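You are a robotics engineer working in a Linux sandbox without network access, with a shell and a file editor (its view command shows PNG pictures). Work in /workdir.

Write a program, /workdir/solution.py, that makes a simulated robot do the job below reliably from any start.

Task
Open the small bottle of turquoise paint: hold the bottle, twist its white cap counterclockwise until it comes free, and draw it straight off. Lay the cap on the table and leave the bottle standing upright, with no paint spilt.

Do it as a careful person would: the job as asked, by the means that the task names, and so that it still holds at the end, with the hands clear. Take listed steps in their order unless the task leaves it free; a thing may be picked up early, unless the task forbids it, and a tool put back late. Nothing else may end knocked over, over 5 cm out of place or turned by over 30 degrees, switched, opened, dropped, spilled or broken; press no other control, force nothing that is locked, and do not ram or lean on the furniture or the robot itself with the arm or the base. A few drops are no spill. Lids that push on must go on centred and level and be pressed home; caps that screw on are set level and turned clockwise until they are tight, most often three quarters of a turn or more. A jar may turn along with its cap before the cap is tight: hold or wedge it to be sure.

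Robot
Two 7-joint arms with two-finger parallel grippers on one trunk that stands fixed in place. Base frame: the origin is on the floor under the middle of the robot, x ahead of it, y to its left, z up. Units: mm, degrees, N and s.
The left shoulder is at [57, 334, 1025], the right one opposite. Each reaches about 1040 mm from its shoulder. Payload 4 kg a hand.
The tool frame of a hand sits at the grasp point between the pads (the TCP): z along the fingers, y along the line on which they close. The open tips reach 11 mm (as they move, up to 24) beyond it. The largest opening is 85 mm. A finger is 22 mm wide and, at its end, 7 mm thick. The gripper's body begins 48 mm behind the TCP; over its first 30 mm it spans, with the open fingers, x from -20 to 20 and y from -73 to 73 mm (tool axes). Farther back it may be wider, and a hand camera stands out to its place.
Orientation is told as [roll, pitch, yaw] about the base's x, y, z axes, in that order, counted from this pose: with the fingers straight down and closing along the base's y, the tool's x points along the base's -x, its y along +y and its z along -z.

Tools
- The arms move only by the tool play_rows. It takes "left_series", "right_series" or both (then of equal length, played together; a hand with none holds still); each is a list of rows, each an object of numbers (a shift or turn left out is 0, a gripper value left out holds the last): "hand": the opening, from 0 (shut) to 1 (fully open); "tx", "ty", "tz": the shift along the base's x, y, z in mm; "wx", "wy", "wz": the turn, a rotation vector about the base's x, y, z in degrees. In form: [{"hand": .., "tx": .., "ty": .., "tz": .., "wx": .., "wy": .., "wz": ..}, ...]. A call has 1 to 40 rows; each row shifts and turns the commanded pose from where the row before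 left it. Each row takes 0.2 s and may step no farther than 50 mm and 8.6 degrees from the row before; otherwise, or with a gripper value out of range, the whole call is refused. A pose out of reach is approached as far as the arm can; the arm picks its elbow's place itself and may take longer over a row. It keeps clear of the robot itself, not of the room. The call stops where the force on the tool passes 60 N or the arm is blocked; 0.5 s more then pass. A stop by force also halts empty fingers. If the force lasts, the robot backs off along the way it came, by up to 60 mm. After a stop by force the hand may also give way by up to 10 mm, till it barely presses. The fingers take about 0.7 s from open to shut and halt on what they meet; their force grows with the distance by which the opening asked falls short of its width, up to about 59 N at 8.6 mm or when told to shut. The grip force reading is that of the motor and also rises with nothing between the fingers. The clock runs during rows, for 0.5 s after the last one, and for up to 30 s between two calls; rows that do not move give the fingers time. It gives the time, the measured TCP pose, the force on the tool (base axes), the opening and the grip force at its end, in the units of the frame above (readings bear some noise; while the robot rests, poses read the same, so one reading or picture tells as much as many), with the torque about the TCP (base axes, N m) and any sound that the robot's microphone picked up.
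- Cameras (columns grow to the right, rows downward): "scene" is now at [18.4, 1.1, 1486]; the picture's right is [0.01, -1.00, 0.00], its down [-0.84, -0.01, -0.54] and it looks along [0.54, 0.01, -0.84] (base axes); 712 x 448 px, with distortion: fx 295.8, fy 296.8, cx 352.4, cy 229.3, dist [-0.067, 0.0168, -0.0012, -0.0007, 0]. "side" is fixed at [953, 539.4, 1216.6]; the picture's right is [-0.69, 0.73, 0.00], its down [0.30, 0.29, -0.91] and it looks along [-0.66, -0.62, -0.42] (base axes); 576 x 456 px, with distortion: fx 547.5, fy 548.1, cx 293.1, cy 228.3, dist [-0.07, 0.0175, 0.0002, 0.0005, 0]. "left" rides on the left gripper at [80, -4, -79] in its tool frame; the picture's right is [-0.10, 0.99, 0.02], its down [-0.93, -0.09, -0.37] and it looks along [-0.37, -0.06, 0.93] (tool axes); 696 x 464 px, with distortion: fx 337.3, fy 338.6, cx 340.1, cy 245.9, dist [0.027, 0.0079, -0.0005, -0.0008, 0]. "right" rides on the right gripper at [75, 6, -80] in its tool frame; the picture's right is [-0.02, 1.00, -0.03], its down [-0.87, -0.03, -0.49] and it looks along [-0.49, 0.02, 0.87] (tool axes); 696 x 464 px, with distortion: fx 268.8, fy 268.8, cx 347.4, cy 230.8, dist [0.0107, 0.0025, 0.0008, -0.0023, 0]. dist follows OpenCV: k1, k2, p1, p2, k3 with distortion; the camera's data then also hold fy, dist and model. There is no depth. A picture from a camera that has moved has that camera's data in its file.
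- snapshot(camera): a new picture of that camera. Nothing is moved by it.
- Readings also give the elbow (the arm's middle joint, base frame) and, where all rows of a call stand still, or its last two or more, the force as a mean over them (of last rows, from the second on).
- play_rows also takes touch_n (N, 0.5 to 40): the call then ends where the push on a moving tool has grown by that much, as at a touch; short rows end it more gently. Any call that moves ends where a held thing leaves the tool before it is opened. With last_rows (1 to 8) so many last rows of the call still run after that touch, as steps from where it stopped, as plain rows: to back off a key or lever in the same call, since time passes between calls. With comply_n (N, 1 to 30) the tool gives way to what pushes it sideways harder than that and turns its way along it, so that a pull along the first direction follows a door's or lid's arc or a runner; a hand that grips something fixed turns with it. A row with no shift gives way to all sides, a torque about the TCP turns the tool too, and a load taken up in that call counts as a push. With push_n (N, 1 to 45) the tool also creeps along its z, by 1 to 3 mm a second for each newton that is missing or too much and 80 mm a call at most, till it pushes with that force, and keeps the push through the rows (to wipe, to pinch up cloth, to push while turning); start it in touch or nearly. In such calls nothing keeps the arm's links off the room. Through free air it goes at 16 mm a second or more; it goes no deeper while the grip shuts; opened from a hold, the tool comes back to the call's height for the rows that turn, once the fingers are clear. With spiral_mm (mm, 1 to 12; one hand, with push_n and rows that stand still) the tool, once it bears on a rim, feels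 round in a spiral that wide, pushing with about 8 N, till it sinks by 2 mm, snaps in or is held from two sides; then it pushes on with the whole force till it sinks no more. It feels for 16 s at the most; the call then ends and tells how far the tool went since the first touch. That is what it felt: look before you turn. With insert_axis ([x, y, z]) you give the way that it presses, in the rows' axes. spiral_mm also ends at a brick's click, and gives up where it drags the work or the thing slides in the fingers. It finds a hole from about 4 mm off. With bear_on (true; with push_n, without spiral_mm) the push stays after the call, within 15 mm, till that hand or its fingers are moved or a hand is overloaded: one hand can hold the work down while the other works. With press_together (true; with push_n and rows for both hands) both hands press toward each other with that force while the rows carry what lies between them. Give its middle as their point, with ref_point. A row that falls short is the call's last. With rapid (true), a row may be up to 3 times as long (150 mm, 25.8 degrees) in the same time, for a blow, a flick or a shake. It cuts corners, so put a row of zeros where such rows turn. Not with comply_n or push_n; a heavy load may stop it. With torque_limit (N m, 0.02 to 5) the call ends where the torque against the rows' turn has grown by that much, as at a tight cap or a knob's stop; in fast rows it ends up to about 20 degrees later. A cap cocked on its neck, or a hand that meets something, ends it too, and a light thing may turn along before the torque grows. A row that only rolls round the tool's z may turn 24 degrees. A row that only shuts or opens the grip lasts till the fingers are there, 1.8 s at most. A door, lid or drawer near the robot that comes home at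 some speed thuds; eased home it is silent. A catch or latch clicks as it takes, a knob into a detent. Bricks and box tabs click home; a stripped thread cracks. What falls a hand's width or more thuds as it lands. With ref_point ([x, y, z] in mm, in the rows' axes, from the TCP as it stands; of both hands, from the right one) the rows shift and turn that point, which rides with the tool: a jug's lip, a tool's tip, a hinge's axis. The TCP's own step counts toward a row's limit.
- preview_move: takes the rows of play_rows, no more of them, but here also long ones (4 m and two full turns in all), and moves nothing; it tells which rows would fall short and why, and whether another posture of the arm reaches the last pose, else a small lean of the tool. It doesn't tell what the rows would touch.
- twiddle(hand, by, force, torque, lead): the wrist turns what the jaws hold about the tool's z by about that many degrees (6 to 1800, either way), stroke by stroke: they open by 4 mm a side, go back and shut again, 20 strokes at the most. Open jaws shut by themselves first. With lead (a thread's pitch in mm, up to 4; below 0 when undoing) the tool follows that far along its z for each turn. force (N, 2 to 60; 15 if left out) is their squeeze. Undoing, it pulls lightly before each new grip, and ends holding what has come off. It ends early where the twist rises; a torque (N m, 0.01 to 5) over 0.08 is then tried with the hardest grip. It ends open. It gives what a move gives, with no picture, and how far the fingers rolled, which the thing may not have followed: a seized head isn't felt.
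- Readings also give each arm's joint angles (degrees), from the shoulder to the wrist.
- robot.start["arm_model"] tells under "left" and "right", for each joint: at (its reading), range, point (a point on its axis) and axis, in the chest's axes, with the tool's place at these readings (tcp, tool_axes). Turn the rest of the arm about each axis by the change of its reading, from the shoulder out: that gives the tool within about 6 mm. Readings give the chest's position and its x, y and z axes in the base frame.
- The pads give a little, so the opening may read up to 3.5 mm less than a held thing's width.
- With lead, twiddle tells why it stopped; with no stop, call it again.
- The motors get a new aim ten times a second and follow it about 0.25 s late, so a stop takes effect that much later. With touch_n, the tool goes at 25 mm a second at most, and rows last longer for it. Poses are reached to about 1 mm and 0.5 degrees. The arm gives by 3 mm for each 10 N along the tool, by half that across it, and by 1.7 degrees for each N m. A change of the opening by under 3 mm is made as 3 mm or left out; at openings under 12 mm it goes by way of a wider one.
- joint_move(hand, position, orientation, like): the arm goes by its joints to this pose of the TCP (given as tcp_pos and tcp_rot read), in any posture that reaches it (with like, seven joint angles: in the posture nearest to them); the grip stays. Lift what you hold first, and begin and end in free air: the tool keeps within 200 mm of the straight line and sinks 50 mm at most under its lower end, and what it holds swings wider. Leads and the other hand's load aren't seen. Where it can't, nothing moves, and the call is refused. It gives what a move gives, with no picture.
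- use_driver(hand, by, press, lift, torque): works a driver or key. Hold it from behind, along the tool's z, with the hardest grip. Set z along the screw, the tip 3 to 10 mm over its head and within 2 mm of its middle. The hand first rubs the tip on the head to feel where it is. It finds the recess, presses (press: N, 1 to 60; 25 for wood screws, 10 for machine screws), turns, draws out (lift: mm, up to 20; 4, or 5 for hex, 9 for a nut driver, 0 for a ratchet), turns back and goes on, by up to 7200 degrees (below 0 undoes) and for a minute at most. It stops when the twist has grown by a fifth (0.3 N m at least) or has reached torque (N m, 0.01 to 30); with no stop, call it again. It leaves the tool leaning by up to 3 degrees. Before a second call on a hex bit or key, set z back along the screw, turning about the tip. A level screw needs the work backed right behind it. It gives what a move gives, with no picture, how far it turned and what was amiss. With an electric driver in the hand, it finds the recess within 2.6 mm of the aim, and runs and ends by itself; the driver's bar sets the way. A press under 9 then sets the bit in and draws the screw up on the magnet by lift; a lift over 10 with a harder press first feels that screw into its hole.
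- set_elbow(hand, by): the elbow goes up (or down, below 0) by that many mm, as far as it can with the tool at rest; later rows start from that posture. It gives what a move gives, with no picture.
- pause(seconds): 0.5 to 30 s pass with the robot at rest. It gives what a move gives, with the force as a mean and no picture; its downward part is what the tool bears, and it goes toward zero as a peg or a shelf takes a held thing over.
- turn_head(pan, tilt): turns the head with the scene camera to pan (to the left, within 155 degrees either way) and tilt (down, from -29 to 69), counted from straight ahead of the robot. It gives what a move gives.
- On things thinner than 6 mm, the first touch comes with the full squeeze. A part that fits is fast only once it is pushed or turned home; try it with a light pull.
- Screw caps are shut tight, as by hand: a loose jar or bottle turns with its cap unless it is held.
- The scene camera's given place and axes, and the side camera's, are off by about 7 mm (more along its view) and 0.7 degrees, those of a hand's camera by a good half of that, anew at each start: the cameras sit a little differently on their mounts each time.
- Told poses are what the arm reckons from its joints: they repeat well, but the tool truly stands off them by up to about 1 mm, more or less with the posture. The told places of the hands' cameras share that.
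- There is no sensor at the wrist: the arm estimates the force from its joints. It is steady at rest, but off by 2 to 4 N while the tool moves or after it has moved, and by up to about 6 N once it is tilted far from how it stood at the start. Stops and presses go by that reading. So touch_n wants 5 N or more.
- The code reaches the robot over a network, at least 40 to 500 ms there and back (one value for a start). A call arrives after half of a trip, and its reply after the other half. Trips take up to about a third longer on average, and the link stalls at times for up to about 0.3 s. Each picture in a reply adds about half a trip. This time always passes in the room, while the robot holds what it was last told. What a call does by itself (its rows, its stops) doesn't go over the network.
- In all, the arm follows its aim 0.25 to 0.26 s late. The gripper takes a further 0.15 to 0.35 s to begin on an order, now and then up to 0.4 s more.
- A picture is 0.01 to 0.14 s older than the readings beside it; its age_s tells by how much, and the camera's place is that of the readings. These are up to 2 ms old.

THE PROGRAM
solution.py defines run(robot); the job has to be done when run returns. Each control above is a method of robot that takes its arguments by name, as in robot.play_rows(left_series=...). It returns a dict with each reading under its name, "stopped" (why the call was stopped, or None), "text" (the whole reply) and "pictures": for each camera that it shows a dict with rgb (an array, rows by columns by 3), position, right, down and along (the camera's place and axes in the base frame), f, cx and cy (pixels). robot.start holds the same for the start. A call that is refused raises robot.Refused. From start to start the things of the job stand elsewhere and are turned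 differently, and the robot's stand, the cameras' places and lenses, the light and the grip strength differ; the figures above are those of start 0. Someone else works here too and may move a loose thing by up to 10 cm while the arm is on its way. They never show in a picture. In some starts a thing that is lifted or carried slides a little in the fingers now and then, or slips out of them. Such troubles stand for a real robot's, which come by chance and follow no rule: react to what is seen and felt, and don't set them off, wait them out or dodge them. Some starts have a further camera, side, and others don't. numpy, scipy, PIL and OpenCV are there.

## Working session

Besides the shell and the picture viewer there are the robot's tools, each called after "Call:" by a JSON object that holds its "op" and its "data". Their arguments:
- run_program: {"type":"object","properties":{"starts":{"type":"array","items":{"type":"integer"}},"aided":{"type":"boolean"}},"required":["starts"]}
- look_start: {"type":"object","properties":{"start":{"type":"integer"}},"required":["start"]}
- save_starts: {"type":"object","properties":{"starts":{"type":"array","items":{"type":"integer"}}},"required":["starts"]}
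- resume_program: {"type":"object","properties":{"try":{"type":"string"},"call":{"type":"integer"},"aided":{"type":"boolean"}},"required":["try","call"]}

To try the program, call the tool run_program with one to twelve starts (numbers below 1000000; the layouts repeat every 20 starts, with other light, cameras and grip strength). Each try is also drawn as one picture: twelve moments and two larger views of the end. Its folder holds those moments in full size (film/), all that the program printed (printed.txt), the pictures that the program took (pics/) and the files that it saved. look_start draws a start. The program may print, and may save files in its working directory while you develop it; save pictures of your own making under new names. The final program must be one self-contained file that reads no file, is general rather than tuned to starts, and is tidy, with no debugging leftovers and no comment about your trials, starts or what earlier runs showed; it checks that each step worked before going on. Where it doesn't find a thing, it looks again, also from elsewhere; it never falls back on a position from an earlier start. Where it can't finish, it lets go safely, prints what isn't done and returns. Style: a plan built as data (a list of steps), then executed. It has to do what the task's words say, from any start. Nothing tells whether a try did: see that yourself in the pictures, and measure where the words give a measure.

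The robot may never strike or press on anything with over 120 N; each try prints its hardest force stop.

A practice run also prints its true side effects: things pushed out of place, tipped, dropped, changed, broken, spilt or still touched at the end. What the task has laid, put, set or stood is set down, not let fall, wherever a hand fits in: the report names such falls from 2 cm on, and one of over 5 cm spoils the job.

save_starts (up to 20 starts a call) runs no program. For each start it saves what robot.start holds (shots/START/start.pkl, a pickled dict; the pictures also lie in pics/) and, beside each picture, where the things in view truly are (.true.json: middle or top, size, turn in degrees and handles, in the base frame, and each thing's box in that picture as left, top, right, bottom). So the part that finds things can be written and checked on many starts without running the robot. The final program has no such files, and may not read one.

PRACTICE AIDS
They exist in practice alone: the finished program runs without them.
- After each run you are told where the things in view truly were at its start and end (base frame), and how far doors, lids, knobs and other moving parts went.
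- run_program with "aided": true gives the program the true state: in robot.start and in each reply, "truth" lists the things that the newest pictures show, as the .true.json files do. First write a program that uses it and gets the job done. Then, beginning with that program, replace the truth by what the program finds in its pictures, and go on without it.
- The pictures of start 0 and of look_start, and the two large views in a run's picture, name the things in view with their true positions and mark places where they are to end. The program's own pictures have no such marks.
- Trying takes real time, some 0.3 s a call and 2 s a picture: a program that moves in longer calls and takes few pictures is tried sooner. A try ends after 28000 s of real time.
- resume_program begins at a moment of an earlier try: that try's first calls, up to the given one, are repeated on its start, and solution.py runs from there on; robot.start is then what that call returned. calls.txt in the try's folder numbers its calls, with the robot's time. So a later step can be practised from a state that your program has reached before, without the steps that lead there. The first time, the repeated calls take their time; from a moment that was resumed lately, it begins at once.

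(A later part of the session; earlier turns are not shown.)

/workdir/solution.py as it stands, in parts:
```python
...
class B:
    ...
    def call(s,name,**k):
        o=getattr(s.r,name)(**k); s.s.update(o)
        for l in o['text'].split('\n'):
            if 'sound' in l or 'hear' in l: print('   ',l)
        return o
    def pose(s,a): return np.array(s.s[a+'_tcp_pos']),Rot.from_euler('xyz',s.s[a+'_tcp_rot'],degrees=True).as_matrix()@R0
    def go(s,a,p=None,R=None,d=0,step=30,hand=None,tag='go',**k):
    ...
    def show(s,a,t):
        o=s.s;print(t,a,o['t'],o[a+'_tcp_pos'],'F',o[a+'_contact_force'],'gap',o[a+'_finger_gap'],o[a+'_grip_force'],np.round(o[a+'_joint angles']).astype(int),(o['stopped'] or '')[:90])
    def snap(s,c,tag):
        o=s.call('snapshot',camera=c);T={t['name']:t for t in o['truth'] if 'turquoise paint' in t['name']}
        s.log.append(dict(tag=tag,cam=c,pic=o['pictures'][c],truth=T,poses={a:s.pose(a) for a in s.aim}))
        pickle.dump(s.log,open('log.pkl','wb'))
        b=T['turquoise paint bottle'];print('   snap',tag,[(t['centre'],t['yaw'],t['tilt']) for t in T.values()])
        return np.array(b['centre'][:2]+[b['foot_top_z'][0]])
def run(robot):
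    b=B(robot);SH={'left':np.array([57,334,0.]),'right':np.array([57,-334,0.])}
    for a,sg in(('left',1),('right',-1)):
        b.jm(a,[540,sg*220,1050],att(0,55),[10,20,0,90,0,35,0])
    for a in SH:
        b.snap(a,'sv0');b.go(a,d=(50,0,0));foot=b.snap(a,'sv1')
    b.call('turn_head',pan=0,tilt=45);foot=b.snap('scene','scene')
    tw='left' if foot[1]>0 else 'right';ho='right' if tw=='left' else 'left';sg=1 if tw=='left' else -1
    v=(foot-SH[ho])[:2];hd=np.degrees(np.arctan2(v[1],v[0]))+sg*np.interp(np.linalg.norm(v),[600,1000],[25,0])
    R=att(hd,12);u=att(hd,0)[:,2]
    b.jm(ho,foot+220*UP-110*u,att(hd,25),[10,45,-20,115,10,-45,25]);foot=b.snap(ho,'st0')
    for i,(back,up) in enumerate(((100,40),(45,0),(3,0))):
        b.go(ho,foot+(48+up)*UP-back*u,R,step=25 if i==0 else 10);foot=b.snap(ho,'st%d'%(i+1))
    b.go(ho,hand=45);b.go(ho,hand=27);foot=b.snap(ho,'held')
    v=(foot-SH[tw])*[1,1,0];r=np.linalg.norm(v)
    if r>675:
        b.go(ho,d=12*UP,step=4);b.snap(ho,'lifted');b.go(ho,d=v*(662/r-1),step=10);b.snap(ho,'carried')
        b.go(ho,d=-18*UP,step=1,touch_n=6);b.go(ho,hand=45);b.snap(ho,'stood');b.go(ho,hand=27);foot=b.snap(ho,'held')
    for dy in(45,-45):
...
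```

```bash
cd /workdir && cp solution.py dev/aided1.py && grep -n -E "jm|snap|sound" runs/003_start9/printed.txt | cut -c1-170 | head -24; grep -n twiddle runs/003_start9/calls.txt; grep -h -A1 -E "snap carried" runs/003_start*/printed.txt | cut -c1-150; for i in 0 1 2 3 4 5 6 7 8 9; do grep -h "gap 3[0-4]" runs/003_start$i/printed.txt | head -1 | cut -c1-110; done
python3 - <<'E'
s=open('/workdir/dev/aided1.py').read()
s=s[:s.index('def run(')]+'''
def run(robot):
    b=B(robot);tw,ho='right','left';R=b.aim[tw][1]
    b.go(ho,hand=0)
    for i in range(7):
        o=b.call('twiddle',hand=tw,by=-90,force=30,torque=1.5,lead=-3);b.show(tw,'twiddle %s %s'%(o['fingers rolled'],o['strokes']))
        b.snap(ho,'tw');b.aim[tw]=b.pose(tw)
        if o[tw+'_finger_gap']<33: break
        b.go(tw,R=R)
    b.show(ho,'h')
'''
open('/workdir/solution.py','w').write(s)
E
```

```text
1:jm 6.2s left 9.5 [540.2, 220.3, 1050.0] F [-1.6, 2.2, -1.1] gap 85.2 0.1 [ 32   5  14 111  19  32 -32] 
2:jm 7.4s right 19.1 [540.0, -220.2, 1050.3] F [0.0, 0.8, -1.0] gap 85.2 0.1 [ 32   5  14 111  18  32 -32] 
3:   snap sv0 [([774.0, -2.0, 805.0], 55.0, 0), ([774.0, -2.0, 849.0], 55.0, 0)]
5:   snap sv1 [([774.0, -2.0, 805.0], 55.0, 0), ([774.0, -2.0, 849.0], 55.0, 0)]
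6:   snap sv0 [([774.0, -2.0, 805.0], 55.0, 0), ([774.0, -2.0, 849.0], 55.0, 0)]
8:   snap sv1 [([774.0, -2.0, 805.0], 55.0, 0), ([774.0, -2.0, 849.0], 55.0, 0)]
9:   snap scene [([774.0, -2.0, 805.0], 55.0, 0), ([774.0, -2.0, 849.0], 55.0, 0)]
10:jm 2.8s left 29.4 [687.3, 65.3, 977.3] F [-1.5, 3.6, -2.7] gap 85.2 0.1 [ -9  40 -31 110  24 -26   6] 
11:   snap st0 [([774.0, -2.0, 805.0], 55.0, 0), ([774.0, -2.0, 849.0], 55.0, 0)]
13:   snap st1 [([774.0, -2.0, 805.0], 55.0, 0), ([774.0, -2.0, 849.0], 55.0, 0)]
15:   snap st2 [([774.0, -2.0, 805.0], 55.0, 0), ([774.0, -2.0, 849.0], 55.0, 0)]
17:   snap st3 [([774.0, -2.0, 805.0], 55.0, 0), ([774.0, -2.0, 849.0], 55.0, 0)]
20:   snap held [([774.0, -3.0, 805.0], 55.0, 0), ([774.0, -3.0, 849.0], 55.0, 0)]
22:   snap lifted [([774.0, -3.0, 817.0], 55.0, 0), ([774.0, -3.0, 861.0], 55.0, 0)]
24:   snap carried [([658.0, -56.0, 817.0], 55.0, 0), ([658.0, -56.0, 861.0], 55.0, 0)]
27:   snap stood [([659.0, -56.0, 805.0], 55.0, 0), ([659.0, -56.0, 849.0], 55.0, 0)]
29:   snap held [([659.0, -56.0, 805.0], 55.0, 0), ([659.0, -56.0, 849.0], 55.0, 0)]
32:   snap cap [([659.0, -56.0, 805.0], 55.0, 0), ([659.0, -56.0, 849.0], 55.0, 0)]
34:   snap cap [([659.0, -56.0, 805.0], 55.0, 0), ([659.0, -56.0, 849.0], 55.0, 0)]
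44:   snap twiddled [([658.0, -55.0, 806.0], 66.0, 0), ([658.0, -56.0, 859.0], 155.0, 0)]
46:   snap drawn [([658.0, -55.0, 806.0], 66.0, 0), ([658.0, -55.0, 874.0], 155.0, 0)]
47:   snap drawn [([658.0, -55.0, 806.0], 66.0, 0), ([658.0, -55.0, 874.0], 155.0, 0)]
49:   snap over [([658.0, -55.0, 806.0], 66.0, 0), ([664.0, -91.0, 874.0], -177.0, 1)]
50:   snap open [([658.0, -55.0, 805.0], 66.0, 0), ([664.0, -91.0, 874.0], -177.0, 1)]
42:42 107.3 s twiddle
   snap carried [([715.0, 256.0, 815.0], 122.0, 0), ([715.0, 256.0, 859.0], 122.0, 0)]
go err[1.  0.9 6.5] right 50.0 [713.1, 255.3, 803.5] F [-1.4, -1.7, 0.8] gap 33.7 45.0 [ 41  75  -1  73  -1 -46   2] stopped in row 18 (right hand): t
--
   snap carried [([684.0, 121.0, 815.0], 23.0, 0), ([684.0, 121.0, 859.0], 23.0, 0)]
go err[ 0.8 -0.   6.4] right 52.1 [681.4, 119.3, 803.4] F [0.6, -1.7, 0.7] gap 32.6 14.4 [ 19  72 -20  97  11 -62  17] stopped in row 16 (right hand):
--
   snap carried [([696.0, 159.0, 816.0], -124.0, 0), ([696.0, 159.0, 860.0], -124.0, 0)]
go err[0.7 0.2 6. ] right 51.7 [693.7, 157.4, 804.0] F [-1.5, 0.7, 1.8] gap 32.8 22.4 [ 29  72 -14  91   0 -60  13] stopped in row 18 (right hand): th
--
   snap carried [([701.0, 177.0, 824.0], 142.0, 0), ([701.0, 177.0, 868.0], 142.0, 0)]
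go err[-0.4  0.1  6.5] right 43.7 [698.4, 174.3, 813.5] F [2.9, 5.0, 0.4] gap 33.6 60.6 [ 24  72 -18  88  12 -54  12] stopped in row 18 (right hand): 
--
   snap carried [([658.0, -56.0, 817.0], 55.0, 0), ([658.0, -56.0, 861.0], 55.0, 0)]
go err[0.9 0.4 5.3] left 53.5 [656.6, -53.3, 804.3] F [-0.6, 4.0, 2.0] gap 32.4 36.9 [ 10  73 -26 108  13 -70  24] stopped in row 16 (left hand): the 
go err[-0.3 -0.4 -0.1] right 38.3 [665.8, 96.3, 811.9] F [1.1, 2.4, 4.6] gap 32.3 28.4 [  6  73 -28  99  31 -5
go err[-0.1 -0.1  0.5] right 40.5 [798.7, 243.9, 803.5] F [-1.5, -2.1, -0.7] gap 33.7 44.5 [ 35  81  -3  55  1
go err[-0.1  0.  -0.3] left 36.4 [585.2, -15.5, 804.7] F [0.4, 1.8, -0.7] gap 32.7 17.0 [-10  76 -33 115  44 -
go err[-0.4  0.6  0. ] right 34.8 [678.6, 79.3, 810.0] F [0.0, -2.2, 4.4] gap 33.7 34.3 [  4  73 -28  99  31 -
go err[ 0.4 -0.1  0.3] right 41.2 [779.1, 86.0, 803.3] F [0.5, -2.2, 0.0] gap 32.6 14.4 [ 13  75 -20  82  22 -
go err[-0.7 -0.2 -0.3] right 40.6 [830.9, 119.0, 803.7] F [-1.9, 0.6, 2.2] gap 32.8 22.9 [ 20  78 -14  68  15 
go err[-0.3 -0.1  0.5] right 39.4 [676.8, 167.6, 804.5] F [-3.0, -0.2, -2.0] gap 33.2 14.6 [ 16  74 -24  89  2
go err[-0.1 -0.3 -0.1] right 38.1 [675.0, 83.4, 802.9] F [-2.9, 2.1, 0.2] gap 32.6 29.6 [  5  74 -27  98  31 -
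go err[-0.8  0.2  0.4] right 35.2 [756.0, 160.1, 813.4] F [3.4, 2.8, 0.4] gap 33.6 61.0 [ 20  74 -18  78  19 -
go err[-0.2 -0.3 -0.4] left 43.1 [771.4, -0.4, 804.6] F [-0.7, 4.8, -0.7] gap 32.4 37.2 [  2  74 -25  91  26 -
```

Call:
{"op": "resume_program", "data": {"try": "runs/003_start9", "call": 41, "aided": true}}

```text
start 9: the program ran to its end; ended at 163 s after 22 calls; force stops 0; side effects: paint turquoise is still touched; picture: runs/004_start9/film.png
truly, at the start (base frame, mm): turquoise paint bottle middle [774.0, -2.0, 805.0], turned 55.0 degrees; turquoise paint bottle cap middle [774.0, -2.0, 849.0], turned 55.0 degrees; cream rosette middle [872.0, -177.0, 760.0], turned -91.0 degrees
truly, at the end (base frame, mm): turquoise paint bottle middle [659.0, -56.0, 805.0], turned 56.0 degrees; turquoise paint bottle cap middle [659.0, -56.0, 852.0], turned -39.0 degrees; cream rosette middle [872.0, -177.0, 760.0], turned -91.0 degrees; small blue brush middle [959.0, -152.0, 761.0], turned 90.0 degrees; black timer case middle [1027.0, 47.0, 804.0], turned -136.0 degrees; upturned cap of gold paint middle [1058.0, 120.0, 766.0], turned -47.0 degrees
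go err[0.  0.1 0. ] left 79.6 [656.4, -53.1, 804.7] F [-1.0, 4.2, 1.6] gap 31.5 61.7 [ 10  73 -26 108  13 -70  24] 
twiddle -90.0 2 right 87.6 [659.7, -56.5, 867.4] F [-0.5, 0.5, 0.8] gap 45.3 0.0 [ 26  57   4  46  -3  76 -16] 
   snap tw [([659.0, -56.0, 805.0], 55.0, 0), ([659.0, -56.0, 850.0], 145.0, 0)]
go err[-0.2  0.9 -0.3] right 91.4 [659.5, -55.6, 867.1] F [1.9, 1.1, 1.1] gap 45.3 0.0 [ 32  58  21  48 -18  77 -99] 
twiddle -90.0 2 right 99.4 [659.1, -56.8, 867.9] F [-0.6, 1.1, 1.0] gap 44.7 0.1 [ 25  57   3  47  -3  76 -16] 
   snap tw [([659.0, -56.0, 805.0], 55.0, 0), ([659.0, -56.0, 851.0], -125.0, 0)]
go err[ 0.   0.5 -0.3] right 103.2 [659.1, -56.3, 867.6] F [-0.2, -0.5, 0.6] gap 44.7 0.1 [ 31  58  20  48 -18  77 -99] 
twiddle -90.0 2 right 111.3 [659.4, -56.2, 868.8] F [0.5, 1.3, -0.5] gap 45.3 0.0 [ 25  57   2  46  -2  76 -16] 
   snap tw [([659.0, -56.0, 805.0], 55.0, 0), ([659.0, -56.0, 852.0], -36.0, 0)]
go err[-0.3  0.  -0.3] right 115.0 [659.1, -56.2, 868.5] F [0.9, 0.4, 2.0] gap 45.3 0.0 [ 31  57  20  48 -17  77 -99] 
twiddle -90.0 2 right 123.1 [659.2, -57.1, 869.1] F [2.4, 1.6, -2.0] gap 44.7 0.1 [ 25  57   2  47  -2  76 -16] 
   snap tw [([659.0, -56.0, 805.0], 55.0, 0), ([659.0, -56.0, 852.0], 54.0, 0)]
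go err[-0.4 -0.2  0. ] right 126.8 [658.8, -57.3, 869.1] F [-0.1, 0.4, 1.3] gap 44.7 0.0 [ 31  58  19  47 -17  78 -99] 
twiddle -90.0 2 right 134.9 [659.6, -56.7, 870.6] F [1.2, -0.3, 1.0] gap 45.3 0.0 [ 25  57   2  46  -2  77 -16] 
   snap tw [([659.0, -56.0, 805.0], 55.0, 0), ([659.0, -56.0, 852.0], 142.0, 0)]
go err[-0.4  0.6 -0.9] right 138.7 [659.2, -56.1, 869.7] F [2.1, 1.1, 2.1] gap 45.3 0.1 [ 31  58  19  47 -17  78 -99] 
twiddle -90.0 2 right 146.7 [659.4, -56.3, 870.7] F [0.6, -0.6, -0.4] gap 45.3 0.0 [ 24  57   1  46  -2  77 -16] 
   snap tw [([659.0, -56.0, 805.0], 55.0, 0), ([659.0, -56.0, 852.0], -128.0, 0)]
go err[-0.6  0.3  0.7] right 150.5 [658.8, -56.0, 871.4] F [0.7, 0.4, 1.2] gap 45.3 0.0 [  31   58   19   47  -16   78 -100] 
twiddle -90.0 2 right 158.6 [659.3, -56.8, 872.5] F [0.6, 1.8, -0.6] gap 44.7 0.0 [ 25  57   1  46  -1  77 -16] 
   snap tw [([659.0, -56.0, 805.0], 56.0, 0), ([659.0, -56.0, 852.0], -39.0, 0)]
go err[0.1 1.1 0.2] right 162.4 [659.4, -55.7, 872.7] F [2.9, -0.2, 2.3] gap 44.7 0.0 [  31   57   18   47  -16   78 -100] 
h left 162.4 [656.4, -53.1, 804.8] F [-1.9, 6.6, -0.1] gap 31.5 62.1 [ 10  73 -26 108  13 -70  24]
```

```bash
cd /workdir && cat > dev/show.py <<'E'
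import sys,pickle
from PIL import Image,ImageDraw
# usage: out cols scale run:tag[:cam] ...
out,cols,sc=sys.argv[1],int(sys.argv[2]),float(sys.argv[3]);ims=[]
for a in sys.argv[4:]:
    r,tag,*c=a.split(':')
    for e in pickle.load(open(f'runs/{r}/log.pkl','rb')):
        if e['tag']==tag and (not c or e['cam']==c[0]): ims.append((a+e['cam'],e['pic']['rgb']))
W,H=int(700*sc),int(464*sc)
M=Image.new('RGB',(W*cols,H*((len(ims)+cols-1)//cols)))
for k,(n,i) in enumerate(ims):
    i=Image.fromarray(i);i=i.resize((int(i.width*sc),int(i.height*sc)),Image.LANCZOS);ImageDraw.Draw(i).text((3,3),n,fill='yellow');M.paste(i,((k%cols)*W,(k//cols)*H))
M.save(out)
E
python3 dev/show.py dev/m.png 4 0.55 003_start{1,2,5,8}:sv0 003_start{3,4}:st0 003_start1:st3 003_start3:st3 003_start{4,6}:cap
```

```text
(no output)
```

View /workdir/dev/m.png

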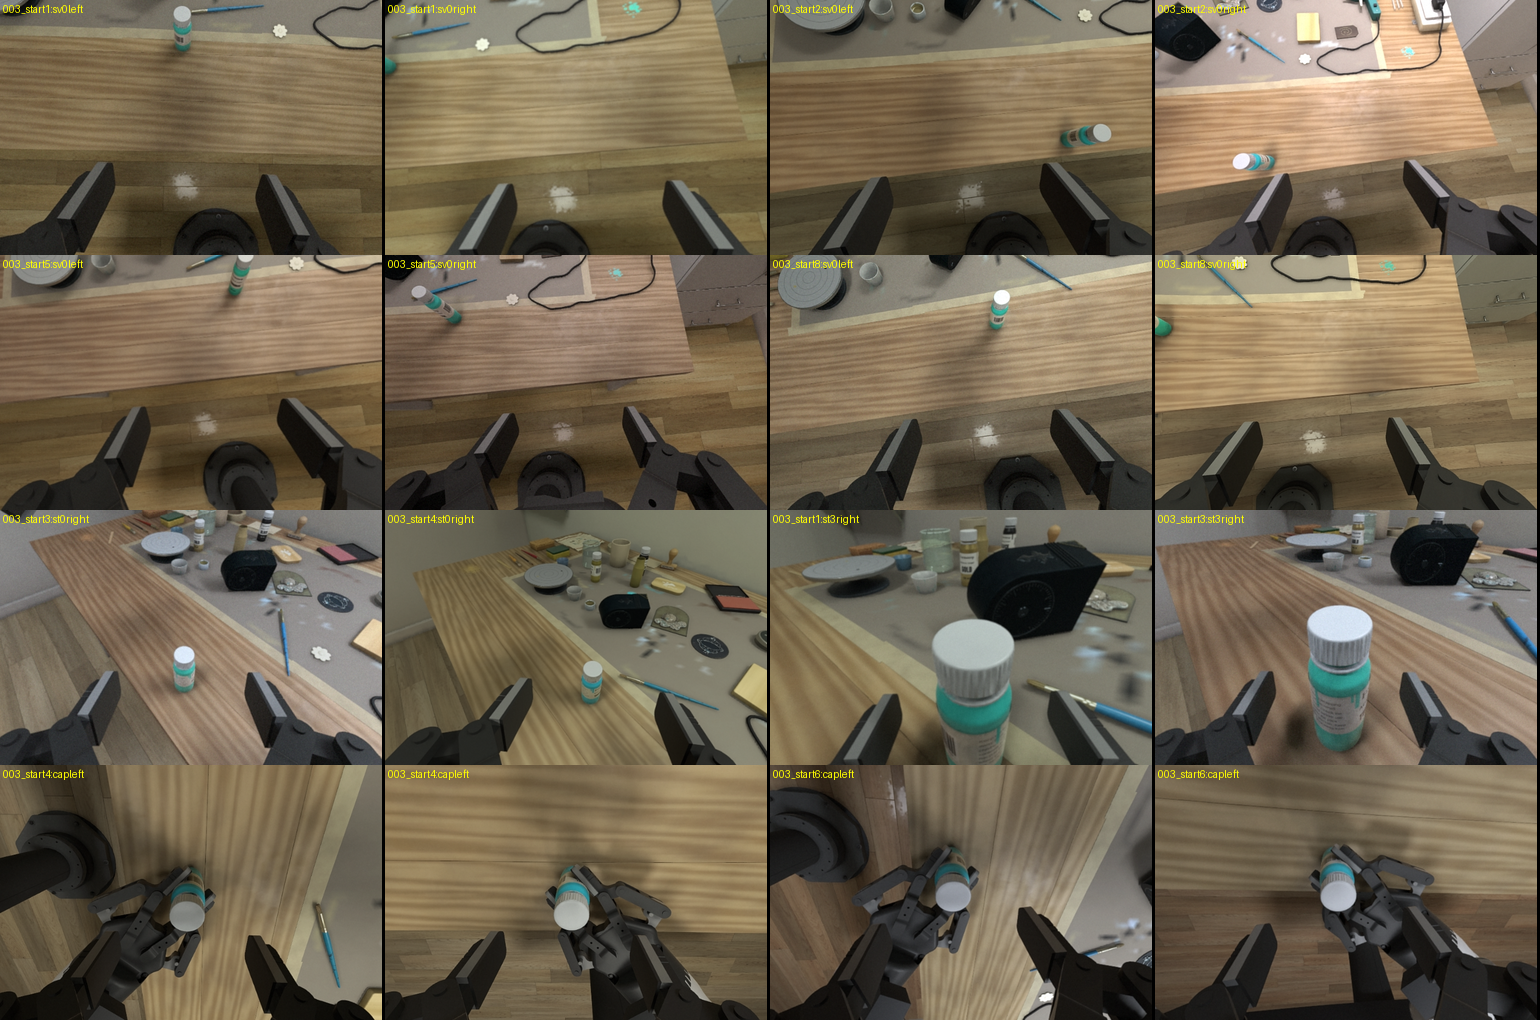

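```bash
cd /workdir && cat > dev/vis.py <<'E'
import cv2, numpy as np
from scipy import ndimage
UP=np.array([0,0,1.])
def project(view, points):
    rel = points - view["position"]
    depth = rel @ view["along"]
    depth = np.where(depth > 10, depth, np.nan)
    x, y = rel @ view["right"] / depth, rel @ view["down"] / depth
    k1, k2, p1, p2, k3 = view.get("dist", np.zeros(5))
    r2 = x * x + y * y
    gain = np.where(r2 < 3, 1 + r2 * (k1 + r2 * (k2 + r2 * k3)), np.nan)
    u = x * gain + 2 * p1 * x * y + p2 * (r2 + 2 * x * x)
    v = y * gain + 2 * p2 * x * y + p1 * (r2 + 2 * y * y)
    return view["cy"] + view.get("fy", view["f"]) * v, view["cx"] + view["f"] * u
def sample(view, image, points):
    return ndimage.map_coordinates(image, np.nan_to_num(project(view, points), nan=-9), order=1, cval=np.nan)
def grid(xs, ys, z):
    return np.stack(np.meshgrid(xs, ys, [z], indexing="ij"), -1)[:, :, 0].astype(float)
def blur(image, sigma): return cv2.GaussianBlur(image.astype(np.float32), (0, 0), sigma)
def grain(view):
    grey = np.log(view["rgb"].mean(2) + 10)
    detail = blur(grey, 1.2) - blur(grey, 4)
    return detail / np.sqrt(blur(detail ** 2, 6) + 1e-5)
XS,YS=np.arange(400,1000,2.),np.arange(-600,600,2.)
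def table_height(views):
    grains=[grain(v) for v in views]
    def match(z):
        a,b=(sample(v,g,grid(XS[::2],YS[::4],z)) for v,g in zip(views,grains))
        return np.nanmean(a*b)
    zs=np.arange(600,920,6.);m=[match(z) for z in zs];z=zs[np.argmax(m)]
    second=max(mm for zz,mm in zip(zs,m) if abs(zz-z)>40)
    z=max(z+np.arange(-6,6,.5),key=match)
    return z,match(z),second
def bare(views,z):
    P=grid(XS,YS,z)
    a,b=(np.nan_to_num(sample(v,grain(v),P)) for v in views)
    ncc=blur(a*b,5)/np.sqrt(blur(a*a,5)*blur(b*b,5)+1e-4)
    flat=(ncc>0.6)&(a!=0)&(b!=0)
    L=np.log(blur(views[0]['rgb'],1.5)+10)
    r,g,bl=(sample(views[0],L[...,k],P) for k in range(3))
    return ncc,flat,r-g,r-bl,g
E
cat > dev/t1.py <<'E'
import pickle,time,sys
sys.path.insert(0,'dev')
from vis import *
from PIL import Image
rows=[];prof=[]
for i in range(10):
    L=pickle.load(open(f'runs/003_start{i}/log.pkl','rb'));zt=L[0]['truth'].get('turquoise paint bottle')['foot_top_z'][0];row=[]
    for c in('left','right'):
        v=[e['pic'] for e in L if e['cam']==c and e['tag'][:2]=='sv'];t=time.time()
        z,m,m2=table_height(v);print(i,c,z-zt,round(m,2),round(m2,2),round(time.time()-t,1),end=' | ')
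        ncc,flat,c1,c2,g=bare(v,z)
        if c=='left': row+=[np.clip(ncc,0,1)*255,np.nan_to_num(np.clip(128+600*(c1-np.median(c1[flat])),0,255)),np.nan_to_num(np.clip(128+400*(c2-np.median(c2[flat])),0,255))]
        else: row+=[np.clip(ncc,0,1)*255]
    print();rows.append(np.hstack([r[::-1,::-1][20:280:2,::2] for r in row]))
    e=[e for e in L if e['tag']=='st1'][0];v=e['pic'];foot=np.r_[e['truth']['turquoise paint bottle']['centre'][:2],zt]
    d=v['position']-foot;az=np.arctan2(d[1],d[0]);H,A=np.meshgrid(np.arange(110,-10,-.4),np.linspace(-1.3,1.3,100)+az,indexing='ij')
    P=foot+np.stack([17*np.cos(A),17*np.sin(A),H],-1)
    im=np.dstack([sample(v,v['rgb'][...,k].astype('f4'),P) for k in range(3)]);im[::25,::3]=(255,0,0);prof.append(im)
Image.fromarray(np.vstack(rows[:8]).astype('u1')).save('dev/m.png');Image.fromarray(np.hstack(prof).astype('u1')).save('dev/m2.png')
E
python3 dev/t1.py
```

```text
0 left -1.5 0.54 0.14 0.2 | 0 right 6.0 0.47 0.07 0.2 | 
1 left 9.5 0.51 0.13 0.2 | 1 right 10.5 0.53 0.09 0.2 | 
2 left 14.5 0.55 0.13 0.2 | 2 right 4.0 0.56 0.09 0.2 | 
3 left -6.0 0.49 0.1 0.4 | 3 right -8.5 0.49 0.07 0.2 | 
4 left -4.0 0.53 0.14 0.2 | 4 right -2.5 0.57 0.09 0.2 | 
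5 left 18.5 0.52 0.15 0.2 | 5 right -3.0 0.46 0.07 0.2 | 
6 left 5.5 0.51 0.15 0.2 | 6 right 8.5 0.53 0.09 0.2 | 
7 left -5.5 0.55 0.11 0.2 | 7 right -6.0 0.49 0.08 0.3 | 
8 left 4.0 0.52 0.11 0.4 | 8 right 0.5 0.52 0.08 0.3 | 
9 left -1.5 0.48 0.14 0.3 | 9 right -3.5 0.53 0.13 0.2 | 
```

View /workdir/dev/m.png

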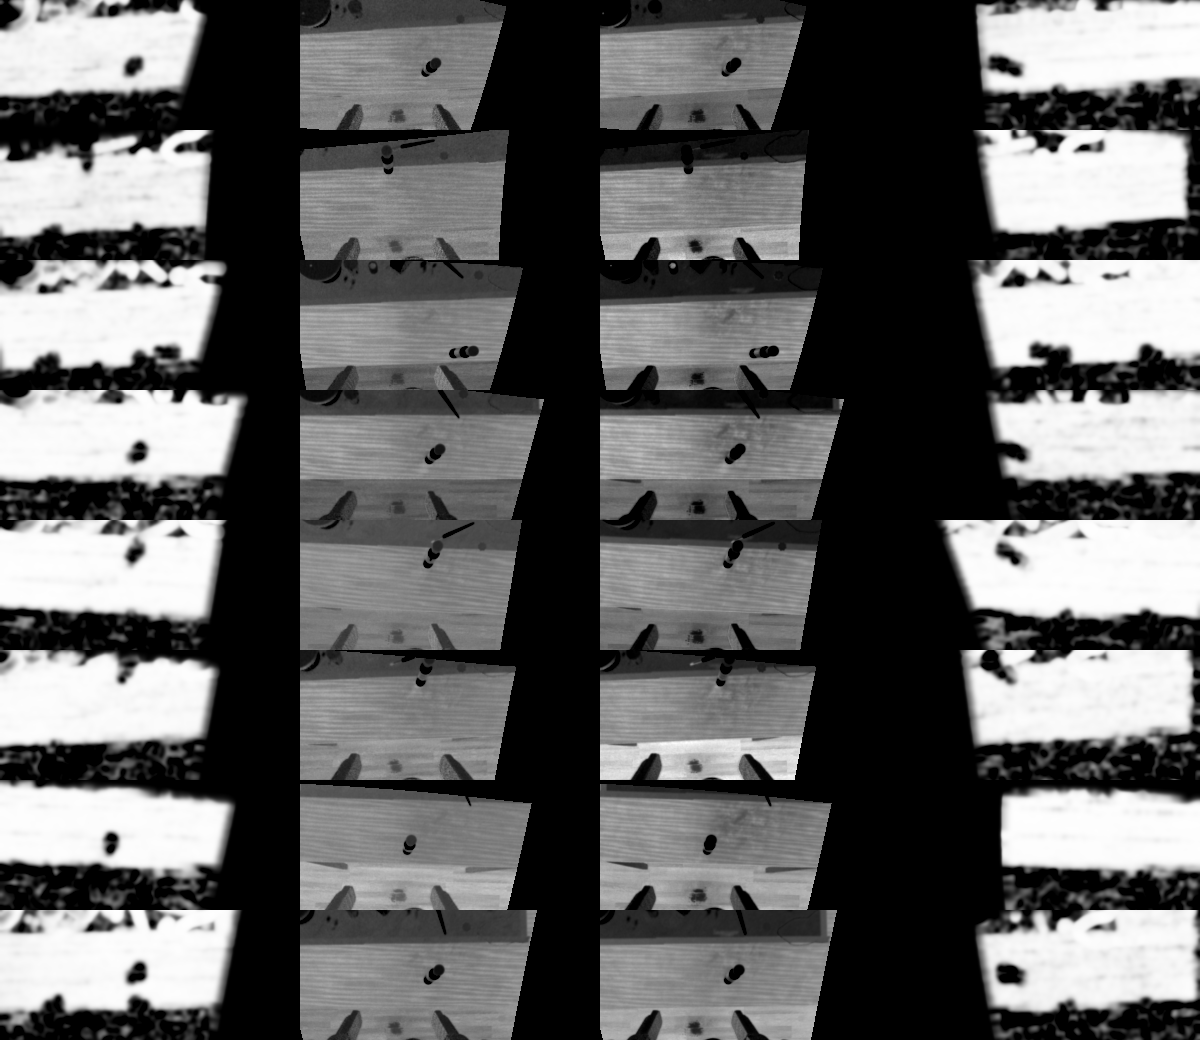

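View /workdir/dev/m2.png

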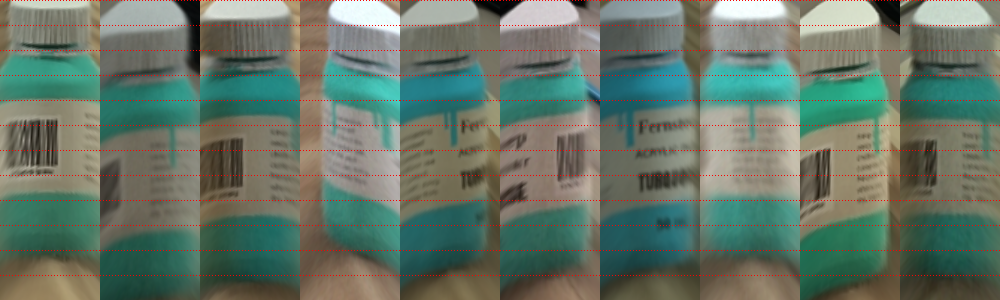

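```bash
cd /workdir && cat >> dev/vis.py <<'E'
def turquoise(view):
    red, green, _ = np.moveaxis(blur(view["rgb"], 0.8), 2, 0)
    return np.clip(((green - red) / (green + red + 20) - 0.08) / 0.12, 0, 1)
def whiteness(view):
    return np.log(blur(view["rgb"], 0.8).min(2) + 10)
def rings(radius, heights, angles=(-50, -25, 0, 25, 50)):
    return np.array([[radius*np.cos(a), radius*np.sin(a), h] for h in heights for a in np.radians(angles)])
def shade(view, image, feet, pattern):
    to = (view["position"] - feet) * [1, 1, 0]
    to /= np.linalg.norm(to, axis=-1, keepdims=True) + 1e-9
    frames = np.stack([to, np.cross(UP, to), np.broadcast_to(UP, to.shape)], -2)
    values = sample(view, image, feet[..., None, :] + pattern @ frames)
    seen = np.isfinite(values).sum(-1)
    return np.where(seen > len(pattern) / 2, np.nansum(values, -1) / np.maximum(seen, 1), np.nan)
FOOT=rings(17,(3,12,21));SHOULDER=rings(17,(69,73,77));LABEL=rings(17,(27,45,63));CAP=rings(15.5,(87,96))
BESIDE=np.r_[rings(21.5,(6,18,69,75),(-85,85)),rings(17,(-5,))]
def bottle_score(view,paint,feet):
    f,s,l,c,b=(shade(view,paint,feet,p) for p in(FOOT,SHOULDER,LABEL,CAP,BESIDE))
    f=np.where(np.isnan(f),s,f)
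    return np.nan_to_num(np.sqrt(f*s)*(1-l)*(1-c)*(1-b))
def peak(points,scores,within):
    w=np.maximum(scores-(scores.max()-within),0)
    return w@points/w.sum()
def find_bottle(view,z,free=True):
    paint=turquoise(view)
    feet=np.concatenate([grid(XS[::2],YS[::2],z+d).reshape(-1,3) for d in ((-12,0,12) if free else (0,))])
    feet=feet[sample(view,paint,feet+65*UP)+shade(view,paint,feet,SHOULDER[7:8])>0.4]
    if not len(feet): return None,0,0
    s=bottle_score(view,paint,feet);best=feet[s.argmax()]
    far=np.linalg.norm(feet-best,axis=1)>60;second=s[far].max() if far.any() else 0
    o=np.arange(-16,16.1,1)
    feet=np.concatenate([grid(best[0]+o,best[1]+o,best[2]+d).reshape(-1,3) for d in(o[::2] if free else (0,))])
    s=bottle_score(view,paint,feet)
    return peak(feet,s,.08),s.max(),second
RIM=rings(1,(0,),np.arange(0,360,10))
def find_cap(view,near,span):
    white=whiteness(view);o=np.arange(-span,span+.1,.5);c=grid(near[0]+o,near[1]+o,near[2]).reshape(-1,3)
    step=sample(view,white,c[:,None]+13.5*RIM)-sample(view,white,c[:,None]+17*RIM)
    s=np.clip(np.nan_to_num(step)/.35,-1,1).mean(1)
    return peak(c,s,.06),s.max()
E
cat > dev/t2.py <<'E'
import pickle,time,sys
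sys.path.insert(0,'dev')
from vis import *
np.set_printoptions(precision=0,suppress=True,floatmode='fixed')
f=lambda a:'(%s)'%','.join('%.0f'%x for x in a)
for i in range(10):
    L=pickle.load(open(f'runs/003_start{i}/log.pkl','rb'));print(i,end=' ');caps=[]
    for e in L:
        b=e['truth'].get('turquoise paint bottle')
        if b is None: continue
        foot=np.r_[b['centre'][:2],b['foot_top_z'][0]]
        if e['tag'] in('sv1','scene','st0','st1','st2','st3'):
            near=e['tag'] in('st1','st2')
            p,s,s2=find_bottle(e['pic'],foot[2],False)
            print(e['tag'],None if p is None else f((p-foot)[:2]),'%.2f/%.2f'%(s,s2),end=' ')
            if near: p,s,s2=find_bottle(e['pic'],foot[2]);print('free',f(p-foot),'%.2f'%s,end=' ')
        if e['tag']=='cap':
            p,s=find_cap(e['pic'],foot+100*UP,20);caps.append((p,e['poses'][e['cam']][1],s,foot))
    A=np.vstack([np.c_[np.eye(2),R[:2,:2]] for p,R,s,_ in caps]);x=np.linalg.lstsq(A,np.concatenate([c[0][:2] for c in caps]),rcond=None)[0]
    print('\n    cap err %.1f %.1f  offset %.1f %.1f'%(*(x[:2]-caps[0][3][:2]),*x[2:]),['%.2f'%c[2] for c in caps])
E
python3 dev/t2.py
```

```text
0 sv1 (3,-1) 0.43/0.07 sv1 (7,9) 0.84/0.00 scene (7,16) 0.55/0.06 st0 (3,4) 0.70/0.00 st1 (5,7) 0.98/0.00 free (6,8,-3) 0.99 st2 (3,4) 0.76/0.00 free (3,4,1) 0.99 st3 (1,1) 0.77/0.00 
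    cap err -0.5 -0.2  offset 2.8 0.0 ['1.00', '0.93']
1 sv1 (4,0) 0.74/0.00 sv1 (-41,-66) 0.00/0.00 scene (6,2) 0.70/0.00 st0 (-8,-4) 0.75/0.15 st1 (-7,-3) 0.99/0.11 free (-4,-1,-4) 1.00 st2 (-7,-4) 0.97/0.07 free (-7,-4,-2) 0.99 st3 (-10,-7) 0.96/0.14 
    cap err 0.3 0.4  offset 2.8 0.6 ['1.00', '0.98']
2 sv1 (-2,-6) 0.86/0.09 sv1 (4,6) 0.49/0.15 scene (15,0) 0.57/0.08 st0 (-2,3) 0.73/0.00 st1 (-0,1) 1.00/0.00 free (1,-1,-2) 1.00 st2 (-2,4) 0.80/0.00 free (-2,3,1) 0.97 st3 (-4,5) 0.74/0.00 
    cap err 0.2 -1.1  offset 6.1 -3.4 ['0.88', '0.91']
3 sv1 (1,4) 0.45/0.00 sv1 (5,-12) 0.66/0.15 scene (10,-12) 0.63/0.00 st0 (8,2) 0.61/0.05 st1 (8,3) 0.65/0.07 free (22,19,-22) 0.97 st2 (9,3) 0.60/0.05 free (18,13,-18) 0.94 st3 (9,4) 0.53/0.04 
    cap err -1.1 0.1  offset 5.5 -2.4 ['1.00', '0.93']
4 sv1 (2,2) 0.67/0.00 sv1 (-3,2) 0.73/0.02 scene (2,1) 0.60/0.04 st0 (-2,2) 0.70/0.07 st1 (-1,3) 0.88/0.04 free (8,11,-12) 0.99 st2 (-0,4) 0.92/0.01 free (5,8,-8) 1.00 st3 (-0,3) 0.85/0.05 
    cap err -0.6 -0.1  offset 2.1 -0.4 ['1.00', '0.94']
5 sv1 (9,-8) 0.87/0.12 sv1 (-5,3) 0.85/0.00 scene (12,11) 0.57/0.00 st0 (-3,1) 0.70/0.09 st1 (-1,2) 0.85/0.05 free (8,9,-11) 0.96 st2 (-1,2) 0.95/0.00 free (5,7,-10) 1.00 st3 (-1,1) 0.80/0.00 
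    cap err 0.7 0.3  offset 1.3 3.3 ['0.85', '0.83']
6 sv1 (-2,-17) 0.16/0.00 sv1 (204,-237) 0.12/0.00 scene (-16,9) 0.61/0.07 st0 (-1,2) 0.66/0.01 st1 (-0,3) 0.92/0.03 free (3,8,-7) 0.92 st2 (-1,3) 0.87/0.00 free (-0,4,-3) 0.93 st3 (-3,-0) 0.66/0.00 
    cap err 0.2 -0.2  offset 1.3 -0.1 ['1.00', '0.94']
7 sv1 (3,2) 0.51/0.12 sv1 (-0,-2) 0.72/0.08 scene (-1,12) 0.65/0.02 st0 (3,2) 0.67/0.15 st1 (4,4) 0.84/0.09 free (12,13,-12) 0.98 st2 (4,4) 0.85/0.05 free (9,10,-10) 0.98 st3 (4,3) 0.71/0.08 
    cap err -0.4 -0.4  offset 4.6 0.3 ['1.00', '0.92']
8 sv1 (1,-4) 0.65/0.08 sv1 (113,-134) 0.17/0.04 scene (8,-15) 0.67/0.00 st0 (-6,-0) 0.70/0.11 st1 (-5,-0) 0.90/0.05 free (1,6,-9) 0.97 st2 (-5,-0) 0.93/0.07 free (-2,2,-5) 0.97 st3 (-5,-1) 0.78/0.07 
    cap err 0.3 0.1  offset -0.0 3.2 ['1.00', '0.95']
9 sv1 (1,0) 0.75/0.00 sv1 (-2,-2) 0.75/0.00 scene (4,4) 0.65/0.00 st0 (-0,1) 0.62/0.00 st1 (-1,1) 0.83/0.24 free (8,-7,-12) 0.96 st2 (-2,1) 0.84/0.17 free (5,-5,-10) 0.97 st3 (-2,1) 0.63/0.18 
    cap err 1.2 -1.3  offset -0.9 1.7 ['0.95', '0.89']
```

```bash
cd /workdir && cat > dev/t3.py <<'E'
import pickle,sys
sys.path.insert(0,'dev')
from vis import *
E=[];W=[];T=[]
for i in range(10):
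    for e in pickle.load(open(f'runs/003_start{i}/log.pkl','rb')):
        if e['tag'] not in('st1','st2'): continue
        b=e['truth']['turquoise paint bottle'];foot=np.r_[b['centre'][:2],b['foot_top_z'][0]];v=e['pic']
        p,_,_=find_bottle(v,foot[2],False);to=(v['position']-foot)*[1,1,0];to/=np.linalg.norm(to);lat=np.cross(UP,to)
        f=foot+lat*((p-foot)@lat);hs=np.arange(-15,100,.25);t=sample(v,turquoise(v),f+17.3*to+hs[:,None]*UP)>.5
        ed=hs[1:][t[1:]!=t[:-1]]
        ls=np.arange(-30,30,.25);W.append([(sample(v,turquoise(v),f+h*UP+ls[:,None]*lat)>.5).sum()*.25 for h in(5,)]+[(p-foot)@lat,(p-foot)@to])
        r,g,_=np.moveaxis(blur(v['rgb'],.8),2,0);raw=(g-r)/(g+r+20)
        T.append([float(shade(v,raw,p,q)) for q in(rings(17,(12,)),rings(17,(72,)),rings(17,(35,)),rings(15,(95,)))])
        if len(ed)==4:E.append(ed)
print(np.round(E,0));print(np.mean(E,0));print(np.round(W,0).T);print(np.round(T,2).T[:,::2])
E
python3 dev/t3.py
```

```text
[[-9. 18. 59. 77.]
 [11. 32. 67. 82.]
 [ 3. 28. 64. 82.]
 [ 2. 26. 64. 80.]
 [ 9. 32. 66. 84.]
 [ 0. 25. 63. 80.]]
[ 2.75       26.83333333 63.91666667 81.125     ]
[[33. 34.  7.  0. 35.  8. 31. 31. 34. 34. 33. 34. 36. 37. 33. 33. 25. 12.
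  33. 11.]
 [-0.  0. -2. -2. -0. -1.  5.  5. -3. -3. -2. -2. -2. -2.  0.  0. -4. -3.
   0.  0.]
 [-8. -5.  7.  8.  1.  4. -7. -7. -1. -2. -0. -1. -2. -2. -5. -5.  4.  4.
   1.  2.]]
[[ 0.31  0.36  0.35  0.32  0.36  0.29  0.38  0.33  0.39  0.33]
 [ 0.41  0.44  0.49  0.44  0.49  0.4   0.49  0.46  0.54  0.45]
 [-0.02 -0.02 -0.03 -0.02 -0.02 -0.06  0.01 -0.02 -0.04 -0.01]
 [ 0.01  0.   -0.01  0.02  0.   -0.03  0.03  0.01 -0.01  0.01]]
```

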